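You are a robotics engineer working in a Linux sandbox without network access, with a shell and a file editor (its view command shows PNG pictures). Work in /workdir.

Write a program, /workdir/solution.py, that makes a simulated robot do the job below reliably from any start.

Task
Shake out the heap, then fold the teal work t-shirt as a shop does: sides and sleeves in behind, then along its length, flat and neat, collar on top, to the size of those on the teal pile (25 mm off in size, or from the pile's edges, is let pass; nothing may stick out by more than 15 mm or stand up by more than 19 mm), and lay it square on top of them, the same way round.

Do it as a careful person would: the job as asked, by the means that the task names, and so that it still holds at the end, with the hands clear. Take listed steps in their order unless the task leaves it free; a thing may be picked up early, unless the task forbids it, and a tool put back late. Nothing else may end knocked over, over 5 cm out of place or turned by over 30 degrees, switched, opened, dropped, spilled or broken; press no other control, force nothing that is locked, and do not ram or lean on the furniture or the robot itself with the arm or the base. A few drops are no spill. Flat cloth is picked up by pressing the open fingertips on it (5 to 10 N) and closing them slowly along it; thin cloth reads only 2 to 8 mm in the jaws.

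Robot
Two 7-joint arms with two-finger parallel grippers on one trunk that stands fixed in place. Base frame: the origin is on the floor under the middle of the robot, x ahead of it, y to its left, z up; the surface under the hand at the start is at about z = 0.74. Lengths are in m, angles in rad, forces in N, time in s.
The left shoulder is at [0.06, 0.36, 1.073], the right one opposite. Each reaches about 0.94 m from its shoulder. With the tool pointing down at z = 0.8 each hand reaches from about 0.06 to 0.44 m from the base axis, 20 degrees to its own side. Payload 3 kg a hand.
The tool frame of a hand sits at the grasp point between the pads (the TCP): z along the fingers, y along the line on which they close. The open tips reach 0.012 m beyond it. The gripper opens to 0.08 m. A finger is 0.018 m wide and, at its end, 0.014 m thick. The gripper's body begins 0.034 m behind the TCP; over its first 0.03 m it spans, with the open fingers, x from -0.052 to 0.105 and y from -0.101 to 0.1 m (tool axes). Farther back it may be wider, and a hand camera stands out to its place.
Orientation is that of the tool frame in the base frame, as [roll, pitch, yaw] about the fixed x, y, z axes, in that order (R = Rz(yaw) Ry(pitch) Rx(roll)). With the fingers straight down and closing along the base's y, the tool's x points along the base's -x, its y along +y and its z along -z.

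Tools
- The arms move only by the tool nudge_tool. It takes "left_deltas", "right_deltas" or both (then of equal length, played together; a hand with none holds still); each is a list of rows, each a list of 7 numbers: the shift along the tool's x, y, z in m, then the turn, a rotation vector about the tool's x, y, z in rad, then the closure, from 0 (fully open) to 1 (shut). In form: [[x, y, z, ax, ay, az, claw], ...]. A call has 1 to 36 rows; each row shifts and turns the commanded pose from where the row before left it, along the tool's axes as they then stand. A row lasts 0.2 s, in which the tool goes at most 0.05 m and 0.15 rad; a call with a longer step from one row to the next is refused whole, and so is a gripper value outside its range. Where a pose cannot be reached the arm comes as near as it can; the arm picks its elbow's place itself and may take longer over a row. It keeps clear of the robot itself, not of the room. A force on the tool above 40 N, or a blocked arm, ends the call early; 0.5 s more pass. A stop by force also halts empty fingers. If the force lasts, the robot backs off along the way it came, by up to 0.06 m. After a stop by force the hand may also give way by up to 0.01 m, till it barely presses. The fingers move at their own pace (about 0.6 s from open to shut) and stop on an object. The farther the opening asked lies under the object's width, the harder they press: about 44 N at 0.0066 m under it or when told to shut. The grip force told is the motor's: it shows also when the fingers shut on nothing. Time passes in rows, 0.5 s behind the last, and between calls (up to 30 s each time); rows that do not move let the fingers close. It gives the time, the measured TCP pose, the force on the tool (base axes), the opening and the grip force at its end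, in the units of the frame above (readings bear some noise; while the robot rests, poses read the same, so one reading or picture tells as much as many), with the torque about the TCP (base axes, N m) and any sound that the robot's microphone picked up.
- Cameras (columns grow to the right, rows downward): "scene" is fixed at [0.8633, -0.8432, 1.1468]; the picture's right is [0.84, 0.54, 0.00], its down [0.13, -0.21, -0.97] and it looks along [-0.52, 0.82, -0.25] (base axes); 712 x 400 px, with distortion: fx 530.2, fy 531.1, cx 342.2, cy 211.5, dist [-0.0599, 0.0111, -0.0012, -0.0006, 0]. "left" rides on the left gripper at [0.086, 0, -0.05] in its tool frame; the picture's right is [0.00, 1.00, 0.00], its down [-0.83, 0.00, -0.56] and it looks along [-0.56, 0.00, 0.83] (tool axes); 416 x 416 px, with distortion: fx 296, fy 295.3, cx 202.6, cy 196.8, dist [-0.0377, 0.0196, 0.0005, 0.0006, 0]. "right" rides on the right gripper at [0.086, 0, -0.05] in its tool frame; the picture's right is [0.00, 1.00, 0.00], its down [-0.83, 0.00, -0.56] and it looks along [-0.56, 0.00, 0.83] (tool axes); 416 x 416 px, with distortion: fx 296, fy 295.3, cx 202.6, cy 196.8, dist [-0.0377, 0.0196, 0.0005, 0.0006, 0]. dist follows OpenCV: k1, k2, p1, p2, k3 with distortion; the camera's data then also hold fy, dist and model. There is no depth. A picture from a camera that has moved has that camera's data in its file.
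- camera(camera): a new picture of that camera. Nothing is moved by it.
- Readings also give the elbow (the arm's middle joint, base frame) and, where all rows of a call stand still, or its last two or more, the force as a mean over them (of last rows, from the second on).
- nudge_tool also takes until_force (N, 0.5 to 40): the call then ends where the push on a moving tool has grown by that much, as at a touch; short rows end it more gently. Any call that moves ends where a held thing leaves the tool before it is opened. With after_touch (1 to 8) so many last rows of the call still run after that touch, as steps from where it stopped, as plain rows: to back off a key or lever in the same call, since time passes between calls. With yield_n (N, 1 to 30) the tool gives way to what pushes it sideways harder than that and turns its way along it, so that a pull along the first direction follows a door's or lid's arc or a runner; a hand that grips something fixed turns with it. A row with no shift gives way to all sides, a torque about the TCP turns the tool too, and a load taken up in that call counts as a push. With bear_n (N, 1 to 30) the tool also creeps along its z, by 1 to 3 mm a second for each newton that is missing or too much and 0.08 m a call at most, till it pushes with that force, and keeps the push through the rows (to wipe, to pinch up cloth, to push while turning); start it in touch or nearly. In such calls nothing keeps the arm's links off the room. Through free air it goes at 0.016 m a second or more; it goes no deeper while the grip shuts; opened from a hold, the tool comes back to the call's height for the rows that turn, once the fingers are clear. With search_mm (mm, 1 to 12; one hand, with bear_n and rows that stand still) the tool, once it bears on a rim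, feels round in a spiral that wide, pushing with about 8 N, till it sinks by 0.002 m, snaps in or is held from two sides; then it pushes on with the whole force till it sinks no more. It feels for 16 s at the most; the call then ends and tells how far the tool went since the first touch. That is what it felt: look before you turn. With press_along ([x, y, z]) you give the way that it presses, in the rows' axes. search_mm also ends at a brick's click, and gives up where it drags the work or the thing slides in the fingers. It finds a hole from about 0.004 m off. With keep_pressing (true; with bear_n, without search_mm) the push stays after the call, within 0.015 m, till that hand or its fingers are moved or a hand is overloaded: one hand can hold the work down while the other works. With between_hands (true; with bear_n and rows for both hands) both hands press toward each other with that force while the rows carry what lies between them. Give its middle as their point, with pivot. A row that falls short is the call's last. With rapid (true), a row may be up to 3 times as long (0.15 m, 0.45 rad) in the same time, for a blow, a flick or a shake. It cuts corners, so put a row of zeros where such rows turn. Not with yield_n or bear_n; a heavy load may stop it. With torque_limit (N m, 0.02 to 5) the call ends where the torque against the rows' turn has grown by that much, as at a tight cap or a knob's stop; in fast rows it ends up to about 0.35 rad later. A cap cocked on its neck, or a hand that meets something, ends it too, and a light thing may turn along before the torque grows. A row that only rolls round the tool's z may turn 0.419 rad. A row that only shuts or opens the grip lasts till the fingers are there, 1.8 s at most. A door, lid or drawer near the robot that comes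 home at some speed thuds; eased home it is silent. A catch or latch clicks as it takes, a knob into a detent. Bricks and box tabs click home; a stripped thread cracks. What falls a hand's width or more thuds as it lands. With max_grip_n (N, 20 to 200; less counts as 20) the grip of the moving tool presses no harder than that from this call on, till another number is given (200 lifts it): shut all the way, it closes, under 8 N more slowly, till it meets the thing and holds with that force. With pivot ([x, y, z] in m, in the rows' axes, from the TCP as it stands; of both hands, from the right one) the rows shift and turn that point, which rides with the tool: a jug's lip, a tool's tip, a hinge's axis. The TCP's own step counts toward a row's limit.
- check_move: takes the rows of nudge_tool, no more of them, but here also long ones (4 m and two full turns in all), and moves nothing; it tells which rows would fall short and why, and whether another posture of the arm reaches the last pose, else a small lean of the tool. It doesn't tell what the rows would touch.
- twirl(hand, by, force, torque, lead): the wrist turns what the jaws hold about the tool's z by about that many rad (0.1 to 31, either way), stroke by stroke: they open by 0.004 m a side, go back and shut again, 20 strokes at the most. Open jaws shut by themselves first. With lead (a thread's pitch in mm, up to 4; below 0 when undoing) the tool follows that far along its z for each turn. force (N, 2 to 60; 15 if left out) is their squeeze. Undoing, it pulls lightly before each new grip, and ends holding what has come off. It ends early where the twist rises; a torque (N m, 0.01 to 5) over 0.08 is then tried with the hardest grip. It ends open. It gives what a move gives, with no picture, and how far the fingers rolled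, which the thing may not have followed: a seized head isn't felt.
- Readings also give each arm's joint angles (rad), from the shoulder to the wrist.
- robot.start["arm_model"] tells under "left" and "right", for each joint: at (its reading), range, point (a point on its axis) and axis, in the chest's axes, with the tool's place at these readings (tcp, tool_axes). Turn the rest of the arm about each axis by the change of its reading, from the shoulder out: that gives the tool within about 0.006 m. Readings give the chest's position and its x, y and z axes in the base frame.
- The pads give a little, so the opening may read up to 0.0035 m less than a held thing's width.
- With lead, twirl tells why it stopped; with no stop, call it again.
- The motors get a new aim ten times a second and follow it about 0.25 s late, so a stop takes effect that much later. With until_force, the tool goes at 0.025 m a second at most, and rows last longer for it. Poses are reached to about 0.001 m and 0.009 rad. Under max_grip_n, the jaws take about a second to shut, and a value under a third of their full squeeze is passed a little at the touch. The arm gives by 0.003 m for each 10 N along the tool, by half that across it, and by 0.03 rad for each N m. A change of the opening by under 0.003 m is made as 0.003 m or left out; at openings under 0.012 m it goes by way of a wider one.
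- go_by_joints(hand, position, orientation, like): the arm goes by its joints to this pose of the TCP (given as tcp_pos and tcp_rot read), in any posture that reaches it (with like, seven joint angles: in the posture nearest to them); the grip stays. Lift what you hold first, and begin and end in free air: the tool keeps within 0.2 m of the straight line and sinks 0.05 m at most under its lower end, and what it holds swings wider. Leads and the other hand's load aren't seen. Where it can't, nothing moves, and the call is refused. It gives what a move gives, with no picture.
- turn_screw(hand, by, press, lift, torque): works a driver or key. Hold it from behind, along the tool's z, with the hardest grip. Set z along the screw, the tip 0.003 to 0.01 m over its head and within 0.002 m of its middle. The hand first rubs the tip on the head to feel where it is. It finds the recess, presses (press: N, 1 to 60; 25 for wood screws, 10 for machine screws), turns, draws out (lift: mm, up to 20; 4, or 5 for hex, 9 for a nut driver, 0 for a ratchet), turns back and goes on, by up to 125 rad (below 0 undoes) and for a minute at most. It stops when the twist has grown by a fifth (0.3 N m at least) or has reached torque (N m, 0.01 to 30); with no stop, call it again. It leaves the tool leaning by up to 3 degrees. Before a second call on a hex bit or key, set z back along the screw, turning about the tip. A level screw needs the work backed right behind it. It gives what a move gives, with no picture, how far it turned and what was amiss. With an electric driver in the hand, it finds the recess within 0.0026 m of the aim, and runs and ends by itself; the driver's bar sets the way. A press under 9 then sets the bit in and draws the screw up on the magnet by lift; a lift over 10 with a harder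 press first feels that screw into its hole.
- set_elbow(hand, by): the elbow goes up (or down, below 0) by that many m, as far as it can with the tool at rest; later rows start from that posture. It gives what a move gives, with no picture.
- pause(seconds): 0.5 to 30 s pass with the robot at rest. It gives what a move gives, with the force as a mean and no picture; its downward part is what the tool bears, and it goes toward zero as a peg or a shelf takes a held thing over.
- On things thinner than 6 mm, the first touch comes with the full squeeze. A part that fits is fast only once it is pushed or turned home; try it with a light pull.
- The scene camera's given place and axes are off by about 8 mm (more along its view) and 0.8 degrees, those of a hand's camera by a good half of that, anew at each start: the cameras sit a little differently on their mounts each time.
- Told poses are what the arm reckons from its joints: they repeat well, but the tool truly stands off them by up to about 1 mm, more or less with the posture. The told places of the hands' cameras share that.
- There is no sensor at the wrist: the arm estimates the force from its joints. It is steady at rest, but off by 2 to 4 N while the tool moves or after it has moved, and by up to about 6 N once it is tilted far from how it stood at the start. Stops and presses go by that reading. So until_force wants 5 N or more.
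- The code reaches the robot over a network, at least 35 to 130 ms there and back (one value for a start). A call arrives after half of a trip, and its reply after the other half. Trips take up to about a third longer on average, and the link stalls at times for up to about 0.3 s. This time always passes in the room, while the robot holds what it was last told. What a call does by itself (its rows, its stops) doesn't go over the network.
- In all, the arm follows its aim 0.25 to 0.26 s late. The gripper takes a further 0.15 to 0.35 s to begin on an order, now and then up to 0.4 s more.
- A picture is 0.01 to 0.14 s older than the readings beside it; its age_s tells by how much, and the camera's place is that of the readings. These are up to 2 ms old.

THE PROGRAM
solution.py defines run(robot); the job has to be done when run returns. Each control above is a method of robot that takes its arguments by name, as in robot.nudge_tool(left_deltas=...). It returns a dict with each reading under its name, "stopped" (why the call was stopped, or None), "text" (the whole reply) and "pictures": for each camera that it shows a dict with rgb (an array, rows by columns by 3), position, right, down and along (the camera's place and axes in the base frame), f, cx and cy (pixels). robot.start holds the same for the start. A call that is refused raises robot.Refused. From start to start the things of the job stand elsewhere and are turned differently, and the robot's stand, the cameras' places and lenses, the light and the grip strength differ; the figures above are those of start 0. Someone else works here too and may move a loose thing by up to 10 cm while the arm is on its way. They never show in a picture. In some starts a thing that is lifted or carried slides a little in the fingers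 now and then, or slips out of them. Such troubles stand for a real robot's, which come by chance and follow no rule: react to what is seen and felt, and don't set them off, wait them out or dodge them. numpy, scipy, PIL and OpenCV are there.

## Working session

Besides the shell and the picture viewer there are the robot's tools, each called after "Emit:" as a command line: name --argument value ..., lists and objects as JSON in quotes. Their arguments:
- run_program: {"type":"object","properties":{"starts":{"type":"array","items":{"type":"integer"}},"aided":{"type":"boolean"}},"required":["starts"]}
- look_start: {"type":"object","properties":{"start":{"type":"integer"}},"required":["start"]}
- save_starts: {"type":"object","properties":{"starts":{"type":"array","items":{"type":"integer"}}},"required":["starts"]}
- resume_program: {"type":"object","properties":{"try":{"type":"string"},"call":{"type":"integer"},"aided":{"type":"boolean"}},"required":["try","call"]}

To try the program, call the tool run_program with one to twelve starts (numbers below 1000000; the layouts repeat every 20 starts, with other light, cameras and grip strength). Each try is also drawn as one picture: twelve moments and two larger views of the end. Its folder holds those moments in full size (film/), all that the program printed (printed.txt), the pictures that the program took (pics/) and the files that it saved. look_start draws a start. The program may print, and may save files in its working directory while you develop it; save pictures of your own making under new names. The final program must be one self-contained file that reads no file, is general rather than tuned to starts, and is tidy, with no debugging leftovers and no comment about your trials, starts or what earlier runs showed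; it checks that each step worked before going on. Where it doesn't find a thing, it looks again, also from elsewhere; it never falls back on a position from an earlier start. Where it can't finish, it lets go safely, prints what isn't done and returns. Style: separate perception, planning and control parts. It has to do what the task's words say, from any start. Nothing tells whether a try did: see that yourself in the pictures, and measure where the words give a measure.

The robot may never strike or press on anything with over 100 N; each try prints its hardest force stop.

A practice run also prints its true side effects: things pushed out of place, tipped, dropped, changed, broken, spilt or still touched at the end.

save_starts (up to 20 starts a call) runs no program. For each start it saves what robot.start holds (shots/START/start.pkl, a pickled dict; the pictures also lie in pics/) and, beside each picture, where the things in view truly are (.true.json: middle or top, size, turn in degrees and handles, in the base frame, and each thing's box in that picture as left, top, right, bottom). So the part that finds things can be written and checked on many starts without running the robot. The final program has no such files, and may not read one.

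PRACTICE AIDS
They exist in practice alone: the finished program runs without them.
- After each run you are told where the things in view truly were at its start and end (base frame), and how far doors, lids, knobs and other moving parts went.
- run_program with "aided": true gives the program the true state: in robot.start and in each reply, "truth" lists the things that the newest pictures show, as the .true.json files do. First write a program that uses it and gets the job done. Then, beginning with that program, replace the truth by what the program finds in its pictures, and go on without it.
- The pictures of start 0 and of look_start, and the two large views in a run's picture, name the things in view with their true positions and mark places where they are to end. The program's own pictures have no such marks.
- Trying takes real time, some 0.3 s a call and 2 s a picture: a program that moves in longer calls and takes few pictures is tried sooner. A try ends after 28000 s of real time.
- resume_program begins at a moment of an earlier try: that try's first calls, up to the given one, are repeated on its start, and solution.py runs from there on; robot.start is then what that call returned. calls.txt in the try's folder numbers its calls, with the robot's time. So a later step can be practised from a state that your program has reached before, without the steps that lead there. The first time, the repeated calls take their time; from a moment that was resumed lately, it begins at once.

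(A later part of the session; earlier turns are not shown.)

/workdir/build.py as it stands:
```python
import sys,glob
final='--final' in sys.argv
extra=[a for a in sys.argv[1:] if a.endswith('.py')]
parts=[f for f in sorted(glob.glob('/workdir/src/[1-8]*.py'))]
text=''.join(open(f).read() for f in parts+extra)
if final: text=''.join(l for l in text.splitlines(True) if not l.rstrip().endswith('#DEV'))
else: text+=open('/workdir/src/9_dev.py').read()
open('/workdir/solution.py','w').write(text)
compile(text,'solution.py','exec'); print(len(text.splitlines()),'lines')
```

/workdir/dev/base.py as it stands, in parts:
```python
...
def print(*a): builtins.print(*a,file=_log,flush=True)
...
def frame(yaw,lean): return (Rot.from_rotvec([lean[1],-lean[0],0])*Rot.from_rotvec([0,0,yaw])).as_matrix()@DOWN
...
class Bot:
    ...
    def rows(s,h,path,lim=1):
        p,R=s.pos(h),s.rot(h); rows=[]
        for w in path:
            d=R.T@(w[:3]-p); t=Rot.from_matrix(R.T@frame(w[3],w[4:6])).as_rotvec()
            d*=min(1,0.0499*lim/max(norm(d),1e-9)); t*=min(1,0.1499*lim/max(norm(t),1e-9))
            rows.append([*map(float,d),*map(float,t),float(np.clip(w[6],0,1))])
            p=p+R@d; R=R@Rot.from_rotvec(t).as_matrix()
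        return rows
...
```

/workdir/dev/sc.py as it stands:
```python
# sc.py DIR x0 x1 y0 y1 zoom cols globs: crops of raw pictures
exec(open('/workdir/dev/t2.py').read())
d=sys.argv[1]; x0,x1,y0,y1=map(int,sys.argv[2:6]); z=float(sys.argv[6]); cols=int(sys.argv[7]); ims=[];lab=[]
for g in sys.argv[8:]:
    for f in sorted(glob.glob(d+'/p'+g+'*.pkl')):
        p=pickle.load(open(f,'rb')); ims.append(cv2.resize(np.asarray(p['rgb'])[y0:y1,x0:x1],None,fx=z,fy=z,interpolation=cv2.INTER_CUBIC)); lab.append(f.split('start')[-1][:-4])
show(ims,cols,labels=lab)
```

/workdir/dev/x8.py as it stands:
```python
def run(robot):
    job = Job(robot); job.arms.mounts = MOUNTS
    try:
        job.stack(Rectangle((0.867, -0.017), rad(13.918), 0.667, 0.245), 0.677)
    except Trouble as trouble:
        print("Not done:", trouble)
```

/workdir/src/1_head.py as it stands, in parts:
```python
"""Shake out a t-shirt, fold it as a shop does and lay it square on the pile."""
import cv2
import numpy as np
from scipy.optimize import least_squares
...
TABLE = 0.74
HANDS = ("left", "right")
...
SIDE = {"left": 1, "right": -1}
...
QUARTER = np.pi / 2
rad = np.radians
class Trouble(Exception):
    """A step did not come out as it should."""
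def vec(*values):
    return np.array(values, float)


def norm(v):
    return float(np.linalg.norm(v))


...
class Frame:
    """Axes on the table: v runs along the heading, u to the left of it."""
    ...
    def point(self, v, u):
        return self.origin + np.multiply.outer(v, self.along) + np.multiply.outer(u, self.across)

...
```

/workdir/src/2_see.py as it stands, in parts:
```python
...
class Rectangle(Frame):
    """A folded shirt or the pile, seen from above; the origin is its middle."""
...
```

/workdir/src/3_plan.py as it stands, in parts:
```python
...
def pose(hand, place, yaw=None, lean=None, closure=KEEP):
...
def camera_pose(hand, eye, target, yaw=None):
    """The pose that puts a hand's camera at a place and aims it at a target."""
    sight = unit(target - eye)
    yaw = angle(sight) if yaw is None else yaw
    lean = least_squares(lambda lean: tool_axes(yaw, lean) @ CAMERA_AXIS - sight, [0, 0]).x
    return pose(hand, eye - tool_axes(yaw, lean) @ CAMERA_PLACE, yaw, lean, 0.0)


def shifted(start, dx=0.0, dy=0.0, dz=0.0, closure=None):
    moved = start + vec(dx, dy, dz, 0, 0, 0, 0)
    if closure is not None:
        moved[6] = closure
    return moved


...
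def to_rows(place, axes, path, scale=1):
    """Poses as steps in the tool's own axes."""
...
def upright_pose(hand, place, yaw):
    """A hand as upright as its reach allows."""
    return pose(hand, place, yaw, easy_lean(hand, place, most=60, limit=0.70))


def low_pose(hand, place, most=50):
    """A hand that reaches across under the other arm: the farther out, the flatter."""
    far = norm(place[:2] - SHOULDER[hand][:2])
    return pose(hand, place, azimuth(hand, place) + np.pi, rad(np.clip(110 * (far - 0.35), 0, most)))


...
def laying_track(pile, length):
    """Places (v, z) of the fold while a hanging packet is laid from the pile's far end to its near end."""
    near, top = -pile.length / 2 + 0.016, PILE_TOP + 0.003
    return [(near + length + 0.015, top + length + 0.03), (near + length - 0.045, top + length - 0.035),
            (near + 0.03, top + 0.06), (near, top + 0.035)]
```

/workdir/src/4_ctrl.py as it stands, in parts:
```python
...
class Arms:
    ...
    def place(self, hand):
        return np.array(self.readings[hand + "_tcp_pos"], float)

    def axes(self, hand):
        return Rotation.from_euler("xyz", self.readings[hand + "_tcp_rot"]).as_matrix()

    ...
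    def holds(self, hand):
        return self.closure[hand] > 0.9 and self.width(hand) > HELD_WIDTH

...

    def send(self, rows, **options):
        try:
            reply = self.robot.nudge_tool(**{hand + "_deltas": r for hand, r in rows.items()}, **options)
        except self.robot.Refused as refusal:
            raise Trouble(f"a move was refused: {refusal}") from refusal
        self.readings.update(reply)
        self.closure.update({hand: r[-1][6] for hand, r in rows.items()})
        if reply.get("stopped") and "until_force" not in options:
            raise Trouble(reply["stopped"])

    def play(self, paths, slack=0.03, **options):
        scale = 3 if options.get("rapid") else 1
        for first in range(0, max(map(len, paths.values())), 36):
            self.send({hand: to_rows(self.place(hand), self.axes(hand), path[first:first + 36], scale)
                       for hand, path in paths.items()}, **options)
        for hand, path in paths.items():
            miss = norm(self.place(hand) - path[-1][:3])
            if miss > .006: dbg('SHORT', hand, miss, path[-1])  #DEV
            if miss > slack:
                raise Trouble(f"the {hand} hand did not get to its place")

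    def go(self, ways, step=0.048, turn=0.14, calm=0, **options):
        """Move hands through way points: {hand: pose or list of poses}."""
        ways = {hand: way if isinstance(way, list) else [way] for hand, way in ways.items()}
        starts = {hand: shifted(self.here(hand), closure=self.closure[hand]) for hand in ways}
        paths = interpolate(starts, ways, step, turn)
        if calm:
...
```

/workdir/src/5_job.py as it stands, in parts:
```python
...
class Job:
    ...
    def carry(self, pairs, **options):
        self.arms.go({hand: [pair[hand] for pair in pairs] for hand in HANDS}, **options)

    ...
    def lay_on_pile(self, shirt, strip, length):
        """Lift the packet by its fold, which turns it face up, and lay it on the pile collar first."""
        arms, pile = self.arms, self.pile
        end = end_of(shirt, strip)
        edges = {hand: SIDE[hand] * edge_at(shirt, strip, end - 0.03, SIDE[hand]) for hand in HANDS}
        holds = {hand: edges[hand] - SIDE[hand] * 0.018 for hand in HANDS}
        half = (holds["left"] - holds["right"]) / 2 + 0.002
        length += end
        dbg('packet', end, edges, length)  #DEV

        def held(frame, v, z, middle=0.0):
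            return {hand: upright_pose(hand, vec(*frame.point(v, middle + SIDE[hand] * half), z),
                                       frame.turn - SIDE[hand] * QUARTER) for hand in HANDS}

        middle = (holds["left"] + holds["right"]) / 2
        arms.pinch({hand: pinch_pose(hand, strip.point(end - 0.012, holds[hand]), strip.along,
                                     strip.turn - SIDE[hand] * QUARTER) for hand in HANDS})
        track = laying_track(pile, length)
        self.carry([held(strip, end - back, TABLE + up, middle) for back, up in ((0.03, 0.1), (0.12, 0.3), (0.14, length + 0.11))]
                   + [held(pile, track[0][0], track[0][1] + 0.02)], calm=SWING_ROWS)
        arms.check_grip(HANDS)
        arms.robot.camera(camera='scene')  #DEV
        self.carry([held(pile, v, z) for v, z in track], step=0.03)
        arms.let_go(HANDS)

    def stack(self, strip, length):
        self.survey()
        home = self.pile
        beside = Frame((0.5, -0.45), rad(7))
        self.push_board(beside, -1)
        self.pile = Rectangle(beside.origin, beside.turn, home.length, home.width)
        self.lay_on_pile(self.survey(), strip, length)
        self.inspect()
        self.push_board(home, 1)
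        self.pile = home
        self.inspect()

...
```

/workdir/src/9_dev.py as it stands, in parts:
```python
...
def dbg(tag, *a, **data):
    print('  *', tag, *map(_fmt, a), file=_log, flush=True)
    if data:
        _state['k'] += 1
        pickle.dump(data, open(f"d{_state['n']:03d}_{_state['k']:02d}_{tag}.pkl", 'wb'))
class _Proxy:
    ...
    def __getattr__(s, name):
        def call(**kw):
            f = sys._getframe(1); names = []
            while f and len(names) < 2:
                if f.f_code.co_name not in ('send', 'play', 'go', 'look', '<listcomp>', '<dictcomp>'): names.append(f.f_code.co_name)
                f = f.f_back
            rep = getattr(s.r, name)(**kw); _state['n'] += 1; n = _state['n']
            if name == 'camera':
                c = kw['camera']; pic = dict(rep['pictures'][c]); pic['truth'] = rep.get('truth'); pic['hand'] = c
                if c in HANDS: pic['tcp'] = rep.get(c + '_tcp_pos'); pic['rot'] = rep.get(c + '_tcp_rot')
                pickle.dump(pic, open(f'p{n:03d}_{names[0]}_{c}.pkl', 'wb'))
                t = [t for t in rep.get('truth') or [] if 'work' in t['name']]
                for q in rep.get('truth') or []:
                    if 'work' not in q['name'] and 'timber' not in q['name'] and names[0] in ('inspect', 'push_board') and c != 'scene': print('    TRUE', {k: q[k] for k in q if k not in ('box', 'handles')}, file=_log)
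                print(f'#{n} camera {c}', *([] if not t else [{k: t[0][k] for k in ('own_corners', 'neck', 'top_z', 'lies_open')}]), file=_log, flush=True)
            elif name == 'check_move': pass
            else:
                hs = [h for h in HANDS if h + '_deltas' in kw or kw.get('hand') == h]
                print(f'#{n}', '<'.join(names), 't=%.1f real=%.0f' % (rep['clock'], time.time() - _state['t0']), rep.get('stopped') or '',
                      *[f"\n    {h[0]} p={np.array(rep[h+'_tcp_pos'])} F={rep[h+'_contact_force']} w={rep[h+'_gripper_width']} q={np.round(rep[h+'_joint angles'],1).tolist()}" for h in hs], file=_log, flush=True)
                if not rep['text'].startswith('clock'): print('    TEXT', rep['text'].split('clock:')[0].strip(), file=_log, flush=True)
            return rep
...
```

```bash
cd /workdir; cat runs/024_start11/log.txt | grep -v "^#[0-9]* camera" | cut -c1-200
```

```text
#1 survey<stack t=242.6 real=1  
    l p=[0.471 0.011 1.35 ] F=[-0.4, 0.5, 1.5] w=0.0796 q=[0.4, 0.2, 0.2, 1.1, 0.3, 2.0, 0.7] 
    r p=[ 0.47  -0.422  1.348] F=[0.5, 0.1, 1.5] w=0.0796 q=[-0.5, -0.2, 0.3, 1.5, -0.0, 2.1, -0.2]
  * shirt [ 0.485 -0.737] 0.109 0.078
  * push [ 0.485 -0.737] 6.242 [ 0.5  -0.45] 7.000 [77.591, 97.000]
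#4 push_board<stack t=247.3 real=7  
    r p=[ 0.431 -0.93   0.76 ] F=[1.5, -2.0, 0.9] w=0.0796 q=[-1.0, 0.9, -0.0, 1.5, 0.1, 0.9, -2.8]
#5 press<touch_down t=249.1 real=9  
    r p=[ 0.43  -0.928  0.754] F=[0.9, 1.0, 7.2] w=0.0796 q=[-1.0, 0.9, -0.0, 1.5, 0.1, 0.9, -2.8]
#6 push_board<stack t=249.8 real=10  
    r p=[ 0.43  -0.928  0.754] F=[3.2, -1.7, 3.5] w=0.0796 q=[-1.0, 0.9, -0.0, 1.5, 0.1, 0.9, -2.8]
#7 push_board<stack t=254.4 real=18  
    r p=[ 0.378 -0.755  0.755] F=[2.6, 1.2, -0.5] w=0.0796 q=[-0.9, 0.5, -0.0, 2.2, 0.3, 0.5, -2.5]
    TRUE {'name': 'folded teal t-shirt', 'centre': [0.499, -0.595, 0.758], 'size': [0.286, 0.372, 0.02], 'yaw': -103.0, 'tilt': 0, 'foot_top_z': [0.745, 0.771]}
    TRUE {'name': 'laundry board', 'centre': [0.496, -0.592, 0.744], 'size': [0.31, 0.37, 0.009], 'yaw': -102.0, 'tilt': 0, 'foot_top_z': [0.74, 0.749]}
    TRUE {'name': 'folded teal t-shirt', 'centre': [0.497, -0.587, 0.778], 'size': [0.286, 0.372, 0.02], 'yaw': -101.0, 'tilt': 0, 'foot_top_z': [0.769, 0.788]}
#9 push_board<stack t=257.1 real=22  
    r p=[ 0.533 -0.792  0.757] F=[1.9, -0.1, -0.3] w=0.0796 q=[-0.7, 0.8, -0.0, 1.7, 0.2, 0.7, -2.3]
#10 push_board<stack t=262.4 real=30  
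    r p=[ 0.604 -0.621  0.756] F=[1.6, 1.2, -0.1] w=0.0796 q=[-0.5, 0.7, 0.1, 1.9, 0.1, 0.6, -2.3]
    TRUE {'name': 'laundry board', 'centre': [0.503, -0.448, 0.744], 'size': [0.31, 0.37, 0.009], 'yaw': -83.0, 'tilt': 0, 'foot_top_z': [0.74, 0.749]}
    TRUE {'name': 'folded teal t-shirt', 'centre': [0.507, -0.442, 0.758], 'size': [0.286, 0.372, 0.02], 'yaw': -84.0, 'tilt': 0, 'foot_top_z': [0.745, 0.771]}
    TRUE {'name': 'folded teal t-shirt', 'centre': [0.503, -0.443, 0.778], 'size': [0.286, 0.372, 0.02], 'yaw': -82.0, 'tilt': 0, 'foot_top_z': [0.769, 0.788]}
#13 push_board<stack t=264.4 real=34  
    r p=[ 0.604 -0.632  0.999] F=[1.4, -2.2, -0.5] w=0.0796 q=[-0.6, 0.3, 0.1, 1.8, 0.1, 1.1, -2.2]
#14 survey<stack t=267.6 real=38  
    l p=[0.47  0.011 1.351] F=[-0.7, -0.2, 0.7] w=0.0796 q=[0.4, 0.1, 0.2, 1.2, 0.3, 2.0, 0.7] 
    r p=[ 0.469 -0.423  1.349] F=[1.1, -2.0, -1.1] w=0.0796 q=[-0.4, -0.2, 0.2, 1.5, -0.0, 2.1, -0.2]
  * shirt [ 0.496 -0.446] 0.157 0.078
  * packet -0.308 {left: 0.128, right: -0.117} 0.369
#17 pinch<lay_on_pile t=271.8 real=53  
    l p=[0.531 0.01  0.764] F=[0.5, 0.1, 3.1] w=0.0496 q=[0.5, 0.6, 0.2, 2.0, -0.2, 0.5, -0.5] 
    r p=[ 0.578 -0.188  0.763] F=[1.6, -0.7, 1.7] w=0.0496 q=[0.0, 0.6, 0.3, 2.2, -0.4, 0.4, -1.2]
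#18 press<pinch t=272.8 real=63  
    l p=[0.531 0.01  0.762] F=[1.7, 0.6, 5.6] w=0.0496 q=[0.5, 0.7, 0.2, 2.0, -0.2, 0.5, -0.5] 
    r p=[ 0.578 -0.188  0.761] F=[1.2, -0.7, 4.2] w=0.0498 q=[0.0, 0.6, 0.3, 2.2, -0.4, 0.4, -1.2]
#19 pinch<lay_on_pile t=278.3 real=136  
    l p=[0.532 0.01  0.763] F=[1.5, 0.0, 7.4] w=0.0081 q=[0.4, 0.6, 0.2, 2.0, -0.2, 0.5, -0.5] 
    r p=[ 0.579 -0.188  0.761] F=[0.5, -0.4, 6.8] w=0.0078 q=[0.0, 0.6, 0.3, 2.2, -0.4, 0.4, -1.2]
#20 carry<lay_on_pile t=284.1 real=210  
    l p=[ 0.697 -0.305  1.202] F=[1.7, 2.1, 2.1] w=0.0043 q=[0.7, 1.1, 0.3, 0.5, -0.3, 0.6, -0.5] 
    r p=[ 0.733 -0.516  1.204] F=[1.1, 0.1, 0.2] w=0.0075 q=[-0.3, 0.5, 0.1, 1.0, -0.1, 1.6, -1.9]
#22 carry<lay_on_pile t=289.6 real=323  
    l p=[ 0.364 -0.361  0.861] F=[0.5, -0.6, 1.0] w=0.004 q=[1.0, 1.0, 0.2, 1.1, -0.2, 1.0, -0.2] 
    r p=[ 0.385 -0.569  0.846] F=[1.6, -0.4, 0.4] w=0.0076 q=[-1.6, 0.0, 1.0, 2.8, -0.1, 0.3, -2.2]
  * SHORT left 0.059 [ 0.32  -0.366  0.823 -1.414  0.    -0.     1.   ]
```

```bash
cd /workdir; cat > dev/k2.py <<'E'
def run(robot):
    job = Job(robot); arms = job.arms
    strip = Frame((0.867, -0.017), rad(13.9)); length = 0.37; end = -0.307
    for half, ll, lr in [(0.105, 0, 0), (0.105, 15, 0), (0.105, 0, 15), (0.105, 15, 15), (0.125, 0, 0), (0.125, 10, 10), (0.125, 15, 15)]:
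        def held(frame, v, z):
            out = {}
            for hand in HANDS:
                p = shifted(upright_pose(hand, vec(*frame.point(v, SIDE[hand] * half), z), frame.turn - SIDE[hand] * QUARTER), closure=1)
                inward = -SIDE[hand] * frame.across
                p[4:6] += inward * max(0, rad(ll if hand == 'left' else lr) - p[4:6] @ inward)
                out[hand] = p
            return out
        arms.go({"left": camera_pose("left", vec(0.40, 0.02, 1.42), vec(0.64, -0.08, TABLE), 0),
                 "right": camera_pose("right", vec(0.40, -0.42, 1.42), vec(0.62, -0.44, TABLE), 0)})
        job.carry([held(strip, end, 0.9), held(strip, end - 0.14, 1.2)])
        pile = Rectangle((0.5, -0.45), rad(7), 0.355, 0.282)
        track = laying_track(pile, length)
        dbg('case', half, ll, lr)
        try:
            job.carry([held(pile, v, z + 0.01) for v, z in track])
            job.carry([held(pile, track[-1][0] - 0.1, track[-1][1] + 0.01)], step=0.01, slack=1)
        except Trouble as t: dbg('trouble', t)
        robot.camera(camera='scene')
        job.carry([held(pile, 0, 1.1)], slack=1)
E
python3 build.py dev/k2.py
```

```text
1026 lines
```

Emit:
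run_program --starts '[11]' --aided true

```text
start 11: the program ran to its end; ended at 119 s after 37 calls; force stops 0; side effects: none; picture: runs/025_start11/film.png
truly, at the start (base frame, m): teal work t-shirt middle [0.519, -0.235, 0.781], its own corners (two of the hem, then the upper outer ends) [[0.424, -0.248, 0.749], [0.527, -0.213, 0.741], [0.433, -0.342, 0.748], [0.444, -0.171, 0.741]], the middle of its top edge [0.625, -0.269, 0.744], 12% lying open; folded teal t-shirt middle [0.489, -0.74, 0.778], turned -83.0 degrees; folded teal t-shirt middle [0.494, -0.74, 0.758], turned -86.0 degrees; laundry board middle [0.49, -0.745, 0.744], turned -84.0 degrees
truly, at the end (base frame, m): teal work t-shirt middle [0.519, -0.235, 0.781], its own corners (two of the hem, then the upper outer ends) [[0.424, -0.248, 0.749], [0.527, -0.213, 0.741], [0.433, -0.342, 0.748], [0.444, -0.171, 0.741]], the middle of its top edge [0.625, -0.269, 0.744], 12% lying open; folded teal t-shirt middle [0.489, -0.74, 0.778], turned -83.0 degrees; laundry board middle [0.49, -0.745, 0.744], turned -84.0 degrees
```

```bash
cd /workdir; cat runs/025_start11/log.txt | awk '/case/{p=1} /camera scene/{p=0} p' | cut -c1-200; python3 dev/sc.py runs/025_start11 0 500 0 400 0.8 4 '*scene'
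```

```text
  * case 0.105 0 0
#3 carry<run t=11.2 real=13  
    l p=[ 0.695 -0.305  1.197] F=[0.6, 0.5, 2.0] w=0.0 q=[0.8, 1.1, 0.1, 0.5, -0.2, 0.6, -0.6] 
    r p=[ 0.738 -0.524  1.197] F=[1.7, -2.1, 1.2] w=0.0 q=[-0.3, 0.5, 0.0, 1.0, -0.0, 1.6, -1.9]
  * SHORT left 0.521 [ 0.327 -0.365  0.833 -1.449  0.     0.     1.   ]
  * trouble the left hand did not get to its place
  * case 0.105 15 0
#8 carry<run t=27.0 real=31  
    l p=[ 0.695 -0.305  1.197] F=[2.3, 0.5, 2.2] w=0.0 q=[0.8, 1.1, 0.0, 0.4, -0.0, 0.7, -0.6] 
    r p=[ 0.733 -0.528  1.196] F=[0.9, -0.5, 0.4] w=0.0 q=[-0.3, 0.5, 0.1, 1.0, -0.1, 1.6, -1.9]
  * SHORT left 0.521 [ 0.327 -0.365  0.833 -1.449  0.032 -0.26   1.   ]
  * trouble the left hand did not get to its place
  * case 0.105 0 15
#13 carry<run t=43.2 real=51  
    l p=[ 0.694 -0.304  1.197] F=[1.5, 1.2, 1.8] w=0.0 q=[0.6, 1.1, 0.7, 0.5, -0.7, 0.7, -0.5] 
    r p=[ 0.737 -0.525  1.197] F=[0.9, 0.8, 0.0] w=0.0 q=[-0.4, 0.7, 0.3, 0.7, 0.1, 1.8, -1.9]
  * SHORT left 0.521 [ 0.327 -0.365  0.833 -1.449  0.     0.     1.   ]
  * trouble the left hand did not get to its place
  * case 0.105 15 15
#18 carry<run t=58.3 real=69  
    l p=[ 0.695 -0.305  1.197] F=[2.2, 1.4, 2.6] w=0.0 q=[0.6, 1.1, 0.6, 0.5, -0.6, 0.7, -0.5] 
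    r p=[ 0.733 -0.528  1.2  ] F=[1.8, -1.5, 0.3] w=0.0 q=[-0.6, 0.7, 0.5, 0.8, -0.0, 1.8, -1.9]
  * SHORT left 0.521 [ 0.327 -0.365  0.833 -1.449  0.032 -0.26   1.   ]
  * trouble the left hand did not get to its place
  * case 0.125 0 0
#23 carry<run t=76.2 real=90  
    l p=[ 0.324 -0.344  0.832] F=[0.2, -0.8, 1.3] w=0.0 q=[0.9, 1.0, 0.5, 1.2, -0.5, 1.0, -0.0] 
    r p=[ 0.354 -0.593  0.833] F=[0.9, -1.1, -0.2] w=0.0 q=[-1.1, 0.1, 0.4, 2.8, -0.1, 0.3, -2.3]
#24 carry<run t=80.1 real=94  
    l p=[ 0.273 -0.351  0.832] F=[1.3, -0.6, 1.5] w=0.0 q=[0.5, 1.5, 1.4, 1.2, -1.5, 1.5, 0.3] 
    r p=[ 0.295 -0.6    0.833] F=[0.9, -0.2, 2.9] w=0.0 q=[-1.2, -0.0, 0.4, 2.9, 0.0, 0.3, -2.5]
  * SHORT left 0.048 [ 0.225 -0.358  0.833 -1.449  0.     0.     1.   ]
  * SHORT right 0.040 [ 0.256 -0.606  0.833  1.693  0.     0.     1.   ]
  * case 0.125 10 10
#29 carry<run t=98.0 real=113  
    l p=[ 0.322 -0.345  0.833] F=[0.4, 0.6, 2.0] w=0.0 q=[0.7, 1.0, 0.6, 1.4, -0.6, 0.8, 0.1] 
    r p=[ 0.353 -0.594  0.834] F=[2.4, -0.6, 1.5] w=0.0 q=[-2.2, 0.5, 1.3, 2.7, -0.7, 0.6, -1.9]
#30 carry<run t=100.5 real=116  
    l p=[ 0.239 -0.356  0.833] F=[1.1, 0.2, 2.0] w=0.0 q=[0.8, 0.9, 0.6, 1.5, -0.7, 0.7, 0.2] 
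    r p=[ 0.265 -0.605  0.833] F=[5.3, -0.6, 1.1] w=0.0 q=[-2.6, 0.5, 1.5, 2.8, -0.8, 0.6, -2.1]
  * SHORT left 0.014 [ 0.225 -0.358  0.833 -1.449  0.021 -0.173  1.   ]
  * SHORT right 0.010 [ 0.256 -0.606  0.833  1.693 -0.021  0.173  1.   ]
  * case 0.125 15 15
#35 carry<run t=117.4 real=135  
    l p=[ 0.612 -0.31   1.099] F=[1.4, 1.4, 2.0] w=0.0 q=[0.7, 0.8, 0.4, 1.1, -0.4, 0.6, -0.4] 
    r p=[ 0.612 -0.563  1.071] F=[3.0, 1.3, 0.1] w=0.0 q=[-1.5, 0.4, 1.2, 1.8, -0.2, 1.3, -1.9]
  * SHORT left 0.393 [ 0.324 -0.346  0.833 -1.449  0.032 -0.26   1.   ]
  * trouble the left hand did not get to its place
```

View /workdir/dev/v.png

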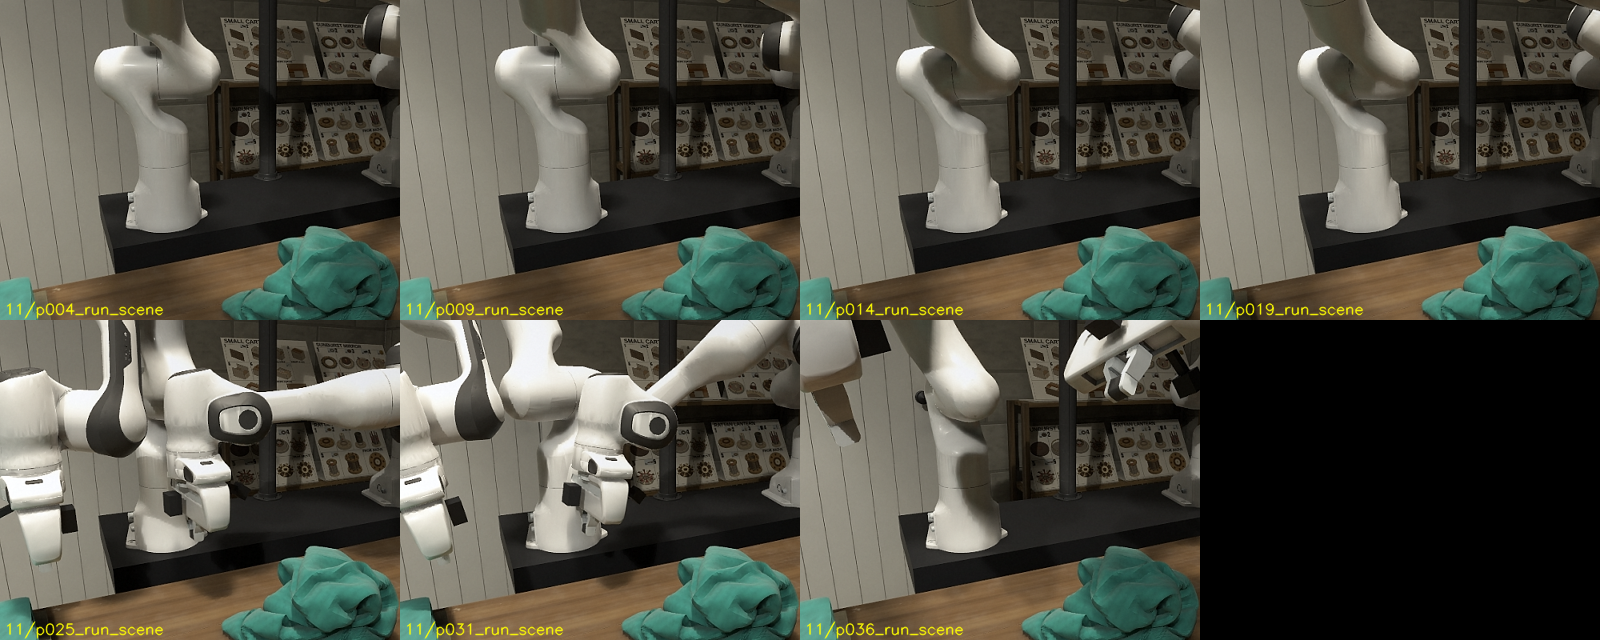

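```bash
cd /workdir; cat > dev/k3.py <<'E'
def run(robot):
    job = Job(robot); arms = job.arms
    try:
        arms.go({'left': [pose('left', vec(0.72, -0.33, 1.2), -1.4, rad(60)), pose('left', vec(0.5, -0.1, 1.2), -1.4, rad(20))]})
    except Trouble as t: dbg('t', t)
    dbg('text', {k: v for k, v in arms.readings.items() if k != 'pictures' and k != 'arm_model' and k != 'truth'})
    for k in range(2):
        r = robot.nudge_tool(right_deltas=[[0, 0, 0, 0, 0, 0, 1]] * 2); dbg('x', r['text'])
    r = robot.set_elbow(hand='right', by=-0.05); dbg('x', r['text'])
    r = robot.nudge_tool(right_deltas=[[0, 0, 0.01, 0, 0, 0, 1]] * 34, until_force=5); dbg('x', r['text'], r['stopped'])
E
python3 build.py dev/k3.py
```

```text
1012 lines
```

Emit:
run_program --starts '[11]' --aided true

```text
start 11: the program ran to its end; ended at 21 s after 5 calls; force stops 0; side effects: none; picture: runs/026_start11/film.png
truly, at the start (base frame, m): teal work t-shirt middle [0.519, -0.235, 0.781], its own corners (two of the hem, then the upper outer ends) [[0.424, -0.248, 0.749], [0.527, -0.213, 0.741], [0.433, -0.342, 0.748], [0.444, -0.171, 0.741]], the middle of its top edge [0.625, -0.269, 0.744], 12% lying open; folded teal t-shirt middle [0.489, -0.74, 0.778], turned -83.0 degrees; folded teal t-shirt middle [0.494, -0.74, 0.758], turned -86.0 degrees; laundry board middle [0.49, -0.745, 0.744], turned -84.0 degrees
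truly, at the end (base frame, m): teal work t-shirt middle [0.519, -0.235, 0.781], its own corners (two of the hem, then the upper outer ends) [[0.424, -0.248, 0.749], [0.527, -0.213, 0.741], [0.433, -0.342, 0.748], [0.444, -0.171, 0.741]], the middle of its top edge [0.625, -0.269, 0.744], 12% lying open; folded teal t-shirt middle [0.489, -0.74, 0.778], turned -83.0 degrees; laundry board middle [0.49, -0.745, 0.744], turned -84.0 degrees
```

```bash
cd /workdir; cat runs/026_start11/log.txt | cut -c1-1200
```

```text
#1 run<run t=3.4 real=5  
    l p=[ 0.696 -0.307  1.187] F=[1.0, 0.6, 1.9] w=0.08 q=[0.7, 1.1, 0.3, 0.5, -0.3, 0.6, -0.4]
  * SHORT left 0.285 [ 0.5   -0.1    1.2   -1.4    0.241 -0.252  0.   ]
  * t the left hand did not get to its place
  * text {stopped: None, text: clock: 3.4
left_tcp_pos: [0.6958, -0.3071, 1.1873]
left_tcp_rot: [2.55, 0.813, 1.588]
left_contact_force: [1.0, 0.6, 1.9]
left_wrist_torque: [-0.04, 0.15, -0.13]
left_gripper_width: 0.08
left_grip_force: 0.2
left_joint angles: [0.724, 1.086, 0.279, 0.492, -0.314, 0.618, -0.403]
left_elbow: [0.2819, 0.133, 1.15]
left hand out of reach, approached as far as the arm can: row 13 (row 13: the arm is stretched; short by 0.035 m and 0.14 rad)
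right_tcp_pos: [0.3679, -0.4592, 1.0331]
right_tcp_rot: [-3.141, 0.001, 3.141]
right_contact_force: [0.9, 0.0, 0.6]
right_wrist_torque: [0.03, -0.02, 0.08]
right_gripper_width: 0.08
right_grip_force: 0.1
right_joint angles: [-0.344, -0.684, 0.033, 2.803, 0.024, 1.021, -0.332]
right_elbow: [-0.0669, -0.3121, 1.3701]
left joints allow a turn about the tool's z of: [3.316, -2.618]
chest position: [0.0001, 0.0, 1.0731]
chest axes: [[1.0, 0.0, 0.0], [0.0, 1.0, 0.0001], [0.0, -0.0001, 1.0]], clock: 3.400, left_tcp_pos: [0.696, -0.307, 1.187], left_tcp_rot: [2.550, 0.813, 1.588], left_contact_force: [1.000, 0.600, 1.900], left_wrist_torque: [-0.040, 0.150, -0.130], left_gripper_width: 0.080, left_grip_force: 0.200, left_joint angles: [0.724, 1.086, 0.279, 0.492, -0.314, 0.618, -0.403], left_elbow: [0.282, 0.133, 1.150], right_tcp_pos: [0.368, -0.459, 1.033], right_tcp_rot: [-3.141, 0.001, 3.141], right_contact_force: [0.900, 0.000, 0.600], right_wrist_torque: [0.030, -0.020, 0.080], right_gripper_width: 0.080, right_grip_force: 0.100, right_joint angles: [-0.344, -0.684, 0.033, 2.803, 0.024, 1.021, -0.332], right_elbow: [-0.067, -0.312, 1.370], chest position: [0.000, 0.000, 1.073], chest axes: [[1.000, 0.000, 0.000], [0.000, 1.000, 0.000], [0.000, -0.000, 1.000]], left hand out of reach, approached as far as the arm can: row 13 (row 13: the arm is stretched; short by 0.035 m and 0.14 rad), left joints allow a turn about the tool's z of: [3.316, -2.618]}
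#2 run<run t=5.6 real=8  
    r p=[ 0.368 -0.459  1.033] F=[0.9, 0.2, 0.7] w=0.0 q=[-0.3, -0.7, 0.0, 2.8, 0.0, 1.0, -0.3]
  * x clock: 5.6
left_tcp_pos: [0.6958, -0.307, 1.1877]
left_tcp_rot: [2.548, 0.815, 1.586]
left_contact_force: [1.2, 1.2, 1.8]
left_mean force: [1.16, 1.22, 1.78]
left_wrist_torque: [-0.08, 0.13, -0.2]
left_gripper_width: 0.08
left_grip_force: 0.1
left_joint angles: [0.724, 1.086, 0.279, 0.492, -0.314, 0.616, -0.403]
left_elbow: [0.2819, 0.133, 1.15]
right_tcp_pos: [0.3679, -0.4591, 1.0331]
right_tcp_rot: [-3.141, 0.001, 3.141]
right_contact_force: [0.9, 0.2, 0.7]
right_mean force: [0.88, 0.14, 0.68]
right_wrist_torque: [0.0, -0.02, 0.09]
right_gripper_width: 0.0
right_grip_force: 18.5
right_joint angles: [-0.344, -0.684, 0.033, 2.803, 0.024, 1.021, -0.332]
right_elbow: [-0.0669, -0.3121, 1.3701]
right joints allow a turn about the tool's z of: [3.316, -4.189]
chest position: [0.0001, 0.0001, 1.0731]
chest axes: [[1.0, 0.0, 0.0], [0.0, 1.0, 0.0], [0.0, 0.0, 1.0]]
#3 run<run t=6.6 real=10  
    r p=[ 0.368 -0.459  1.033] F=[0.8, 0.1, 0.7] w=0.0 q=[-0.3, -0.7, 0.0, 2.8, 0.0, 1.0, -0.3]
  * x clock: 6.6
left_tcp_pos: [0.6958, -0.307, 1.1877]
left_tcp_rot: [2.548, 0.815, 1.586]
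left_contact_force: [1.2, 1.3, 1.8]
left_mean force: [1.21, 1.2, 1.77]
left_wrist_torque: [-0.07, 0.15, -0.19]
left_gripper_width: 0.08
left_grip_force: 0.0
left_joint angles: [0.724, 1.086, 0.279, 0.492, -0.314, 0.616, -0.403]
left_elbow: [0.2819, 0.133, 1.15]
right_tcp_pos: [0.3679, -0.4591, 1.0331]
right_tcp_rot: [-3.141, 0.001, 3.141]
right_contact_force: [0.8, 0.1, 0.7]
right_mean force: [0.86, 0.15, 0.68]
right_wrist_torque: [0.02, 0.0, 0.08]
right_gripper_width: 0.0
right_grip_force: 18.1
right_joint angles: [-0.344, -0.684, 0.033, 2.803, 0.024, 1.021, -0.332]
right_elbow: [-0.0669, -0.3121, 1.3701]
right joints allow a turn about the tool's z of: [3.316, -4.189]
chest position: [0.0001, 0.0001, 1.0731]
chest axes: [[1.0, 0.0, 0.0], [0.0, 1.0, 0.0], [0.0, 0.0, 1.0]]
#4 run<run t=8.3 real=12  
    r p=[ 0.368 -0.459  1.033] F=[2.1, -2.0, 0.2] w=0.0 q=[-1.1, -0.9, 0.7, 2.8, 0.6, 1.2, -0.8]
  * x clock: 8.3
left_tcp_pos: [0.6957, -0.307, 1.1877]
left_tcp_rot: [2.548, 0.815, 1.586]
left_contact_force: [1.2, 1.1, 3.2]
left_wrist_torque: [0.0, 0.16, -0.22]
left_gripper_width: 0.08
left_grip_force: 0.1
left_joint angles: [0.723, 1.082, 0.281, 0.501, -0.316, 0.613, -0.401]
left_elbow: [0.282, 0.1339, 1.1511]
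right_tcp_pos: [0.368, -0.4589, 1.0331]
right_tcp_rot: [-3.141, 0.0, -3.14]
right_contact_force: [2.1, -2.0, 0.2]
right_wrist_torque: [0.22, 0.07, 0.08]
right_gripper_width: 0.0
right_grip_force: 17.8
right_joint angles: [-1.051, -0.878, 0.71, 2.768, 0.574, 1.176, -0.791]
right_elbow: [0.0059, -0.1569, 1.3231]
chest position: [0.0002, 0.0002, 1.0731]
chest axes: [[1.0, 0.0001, 0.0], [-0.0001, 1.0, -0.0001], [0.0, 0.0001, 1.0]]
#5 run<run t=20.5 real=25 stopped in row 29 (right hand): the force on the tool changed by as much as was asked; the commanded pose now lies on the row's line, as far along as the tool got 
    r p=[ 0.368 -0.46   0.752] F=[0.5, -0.7, 1.2] w=0.0 q=[-2.5, -0.5, 2.5, 2.7, 1.4, 0.3, -1.4]
  * x clock: 20.5
left_tcp_pos: [0.696, -0.3068, 1.1878]
left_tcp_rot: [2.548, 0.815, 1.586]
left_contact_force: [2.4, 1.0, 2.8]
left_wrist_torque: [0.04, 0.24, -0.33]
left_gripper_width: 0.08
left_grip_force: 0.0
left_joint angles: [0.723, 1.082, 0.279, 0.499, -0.316, 0.613, -0.401]
left_elbow: [0.282, 0.1339, 1.1511]
right_tcp_pos: [0.368, -0.4596, 0.7525]
right_tcp_rot: [-3.141, -0.002, -3.141]
right_contact_force: [0.5, -0.7, 1.2]
right_wrist_torque: [0.15, 0.06, 0.02]
right_gripper_width: 0.0
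right_grip_force: 18.4
right_joint angles: [-2.517, -0.452, 2.524, 2.73, 1.426, 0.258, -1.365]
right_elbow: [0.249, -0.2828, 1.328]
right joints allow a turn about the tool's z of: [3.316, -2.269]
chest position: [0.0002, 0.0002, 1.0731]
chest axes: [[1.0, 0.0, -0.0001], [0.0, 1.0, -0.0001], [0.0001, 0.0001, 1.0]]
stopped in row 29 (right hand): the force on the tool changed by as much as was asked; the commanded pose now lies on the row's line, as far along as the tool got stopped in row 29 (right hand): the force on the tool changed by as much as was asked; the commanded pose now lies on the row's line, as far along as the tool got
```

```bash
cd /workdir; python3 - <<'E'
p='src/4_ctrl.py'; s=open(p).read()
a=s.index('    def send('); b=s.index('    def go(')
s=s[:a]+'''    def send(self, rows, **options):
        """One call; returns how many rows ran, since a row that falls short is the call's last."""
        try:
            reply = self.robot.nudge_tool(**{hand + "_deltas": r for hand, r in rows.items()}, **options)
        except self.robot.Refused as refusal:
            raise Trouble(f"a move was refused: {refusal}") from refusal
        self.readings.update(reply)
        short = [int(row) for row in re.findall(r"as far as the arm can: row (\\d+)", reply["text"])]
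        ran = min(short, default=max(map(len, rows.values())))
        self.closure.update({hand: r[ran - 1][6] for hand, r in rows.items()})
        if reply.get("stopped") and "until_force" not in options:
            raise Trouble(reply["stopped"])
        return ran

    def play(self, paths, slack=0.03, **options):
        scale, done = 3 if options.get("rapid") else 1, 0
        while done < max(map(len, paths.values())):
            done += self.send({hand: to_rows(self.place(hand), self.axes(hand), path[done:done + 36], scale)
                               for hand, path in paths.items()}, **options)
        for hand, path in paths.items():
            miss = norm(self.place(hand) - path[-1][:3])
            if miss > .006: dbg('SHORT', hand, miss, path[-1])  #DEV
            if miss > slack:
                raise Trouble(f"the {hand} hand did not get to its place")

'''+s[b:]
open(p,'w').write(s)
p='src/1_head.py'; s=open(p).read()
s=s.replace('import cv2\n','import re\n\nimport cv2\n'); open(p,'w').write(s)
p='src/9_dev.py'; s=open(p).read()
s=s.replace("""                if not rep['text'].startswith('clock')""","""                for l in rep['text'].splitlines():
                    if 'out of reach' in l or 'sound' in l or 'thud' in l: print('    NOTE', l, file=_log)
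                if not rep['text'].startswith('clock')""")
open(p,'w').write(s)
p='src/3_plan.py'; s=open(p).read()
s=s.replace('''def low_pose(''','''def carrying_pose(hand, frame, v, u, z):
    """A hand at one corner of the packet's fold, its camera outward and its wrist away from the other's."""
    carrying = upright_pose(hand, vec(*frame.point(v, u), z), frame.turn - SIDE[hand] * QUARTER)
    inward = -SIDE[hand] * frame.across
    carrying[4:6] += inward * max(0, rad(8) - carrying[4:6] @ inward)
    return carrying


def low_pose(''')
s=s.replace("(near + length + 0.015, top + length + 0.03), (near + length - 0.045, top + length - 0.035)","(near + length + 0.005, top + length + 0.03), (near + length - 0.05, top + length - 0.035)")
open(p,'w').write(s)
p='src/5_job.py'; s=open(p).read()
a=s.index('            return {hand: upright_pose(hand, vec(*frame.point(v, middle'); b=s.index('        middle = (holds["left"] + holds')
s=s[:a]+'''            return {hand: carrying_pose(hand, frame, v, middle + SIDE[hand] * half, z) for hand in HANDS}

'''+s[b:]
s=s.replace("Frame((0.5, -0.45), rad(7))","Frame((0.495, -0.44), rad(11))")
open(p,'w').write(s)
E
python3 build.py dev/m11.py dev/x8.py
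```

```text
1024 lines
```

Emit:
resume_program --try "021_start11" --call 98 --aided true

```text
start 11: the program ran to its end; ended at 316 s after 39 calls; force stops 0; side effects: none; picture: runs/027_start11/film.png
truly, at the start (base frame, m): teal work t-shirt middle [0.519, -0.235, 0.781], its own corners (two of the hem, then the upper outer ends) [[0.424, -0.248, 0.749], [0.527, -0.213, 0.741], [0.433, -0.342, 0.748], [0.444, -0.171, 0.741]], the middle of its top edge [0.625, -0.269, 0.744], 12% lying open; folded teal t-shirt middle [0.489, -0.74, 0.778], turned -83.0 degrees; folded teal t-shirt middle [0.494, -0.74, 0.758], turned -86.0 degrees; laundry board middle [0.49, -0.745, 0.744], turned -84.0 degrees
truly, at the end (base frame, m): teal work t-shirt middle [0.456, -0.726, 0.802], its own corners (two of the hem, then the upper outer ends) [[0.522, -0.584, 0.766], [0.565, -0.787, 0.8], [0.575, -0.768, 0.803], [0.554, -0.607, 0.79]], the middle of its top edge [0.624, -0.695, 0.79], 29% lying open; folded teal t-shirt middle [0.484, -0.736, 0.778], turned -83.0 degrees
```

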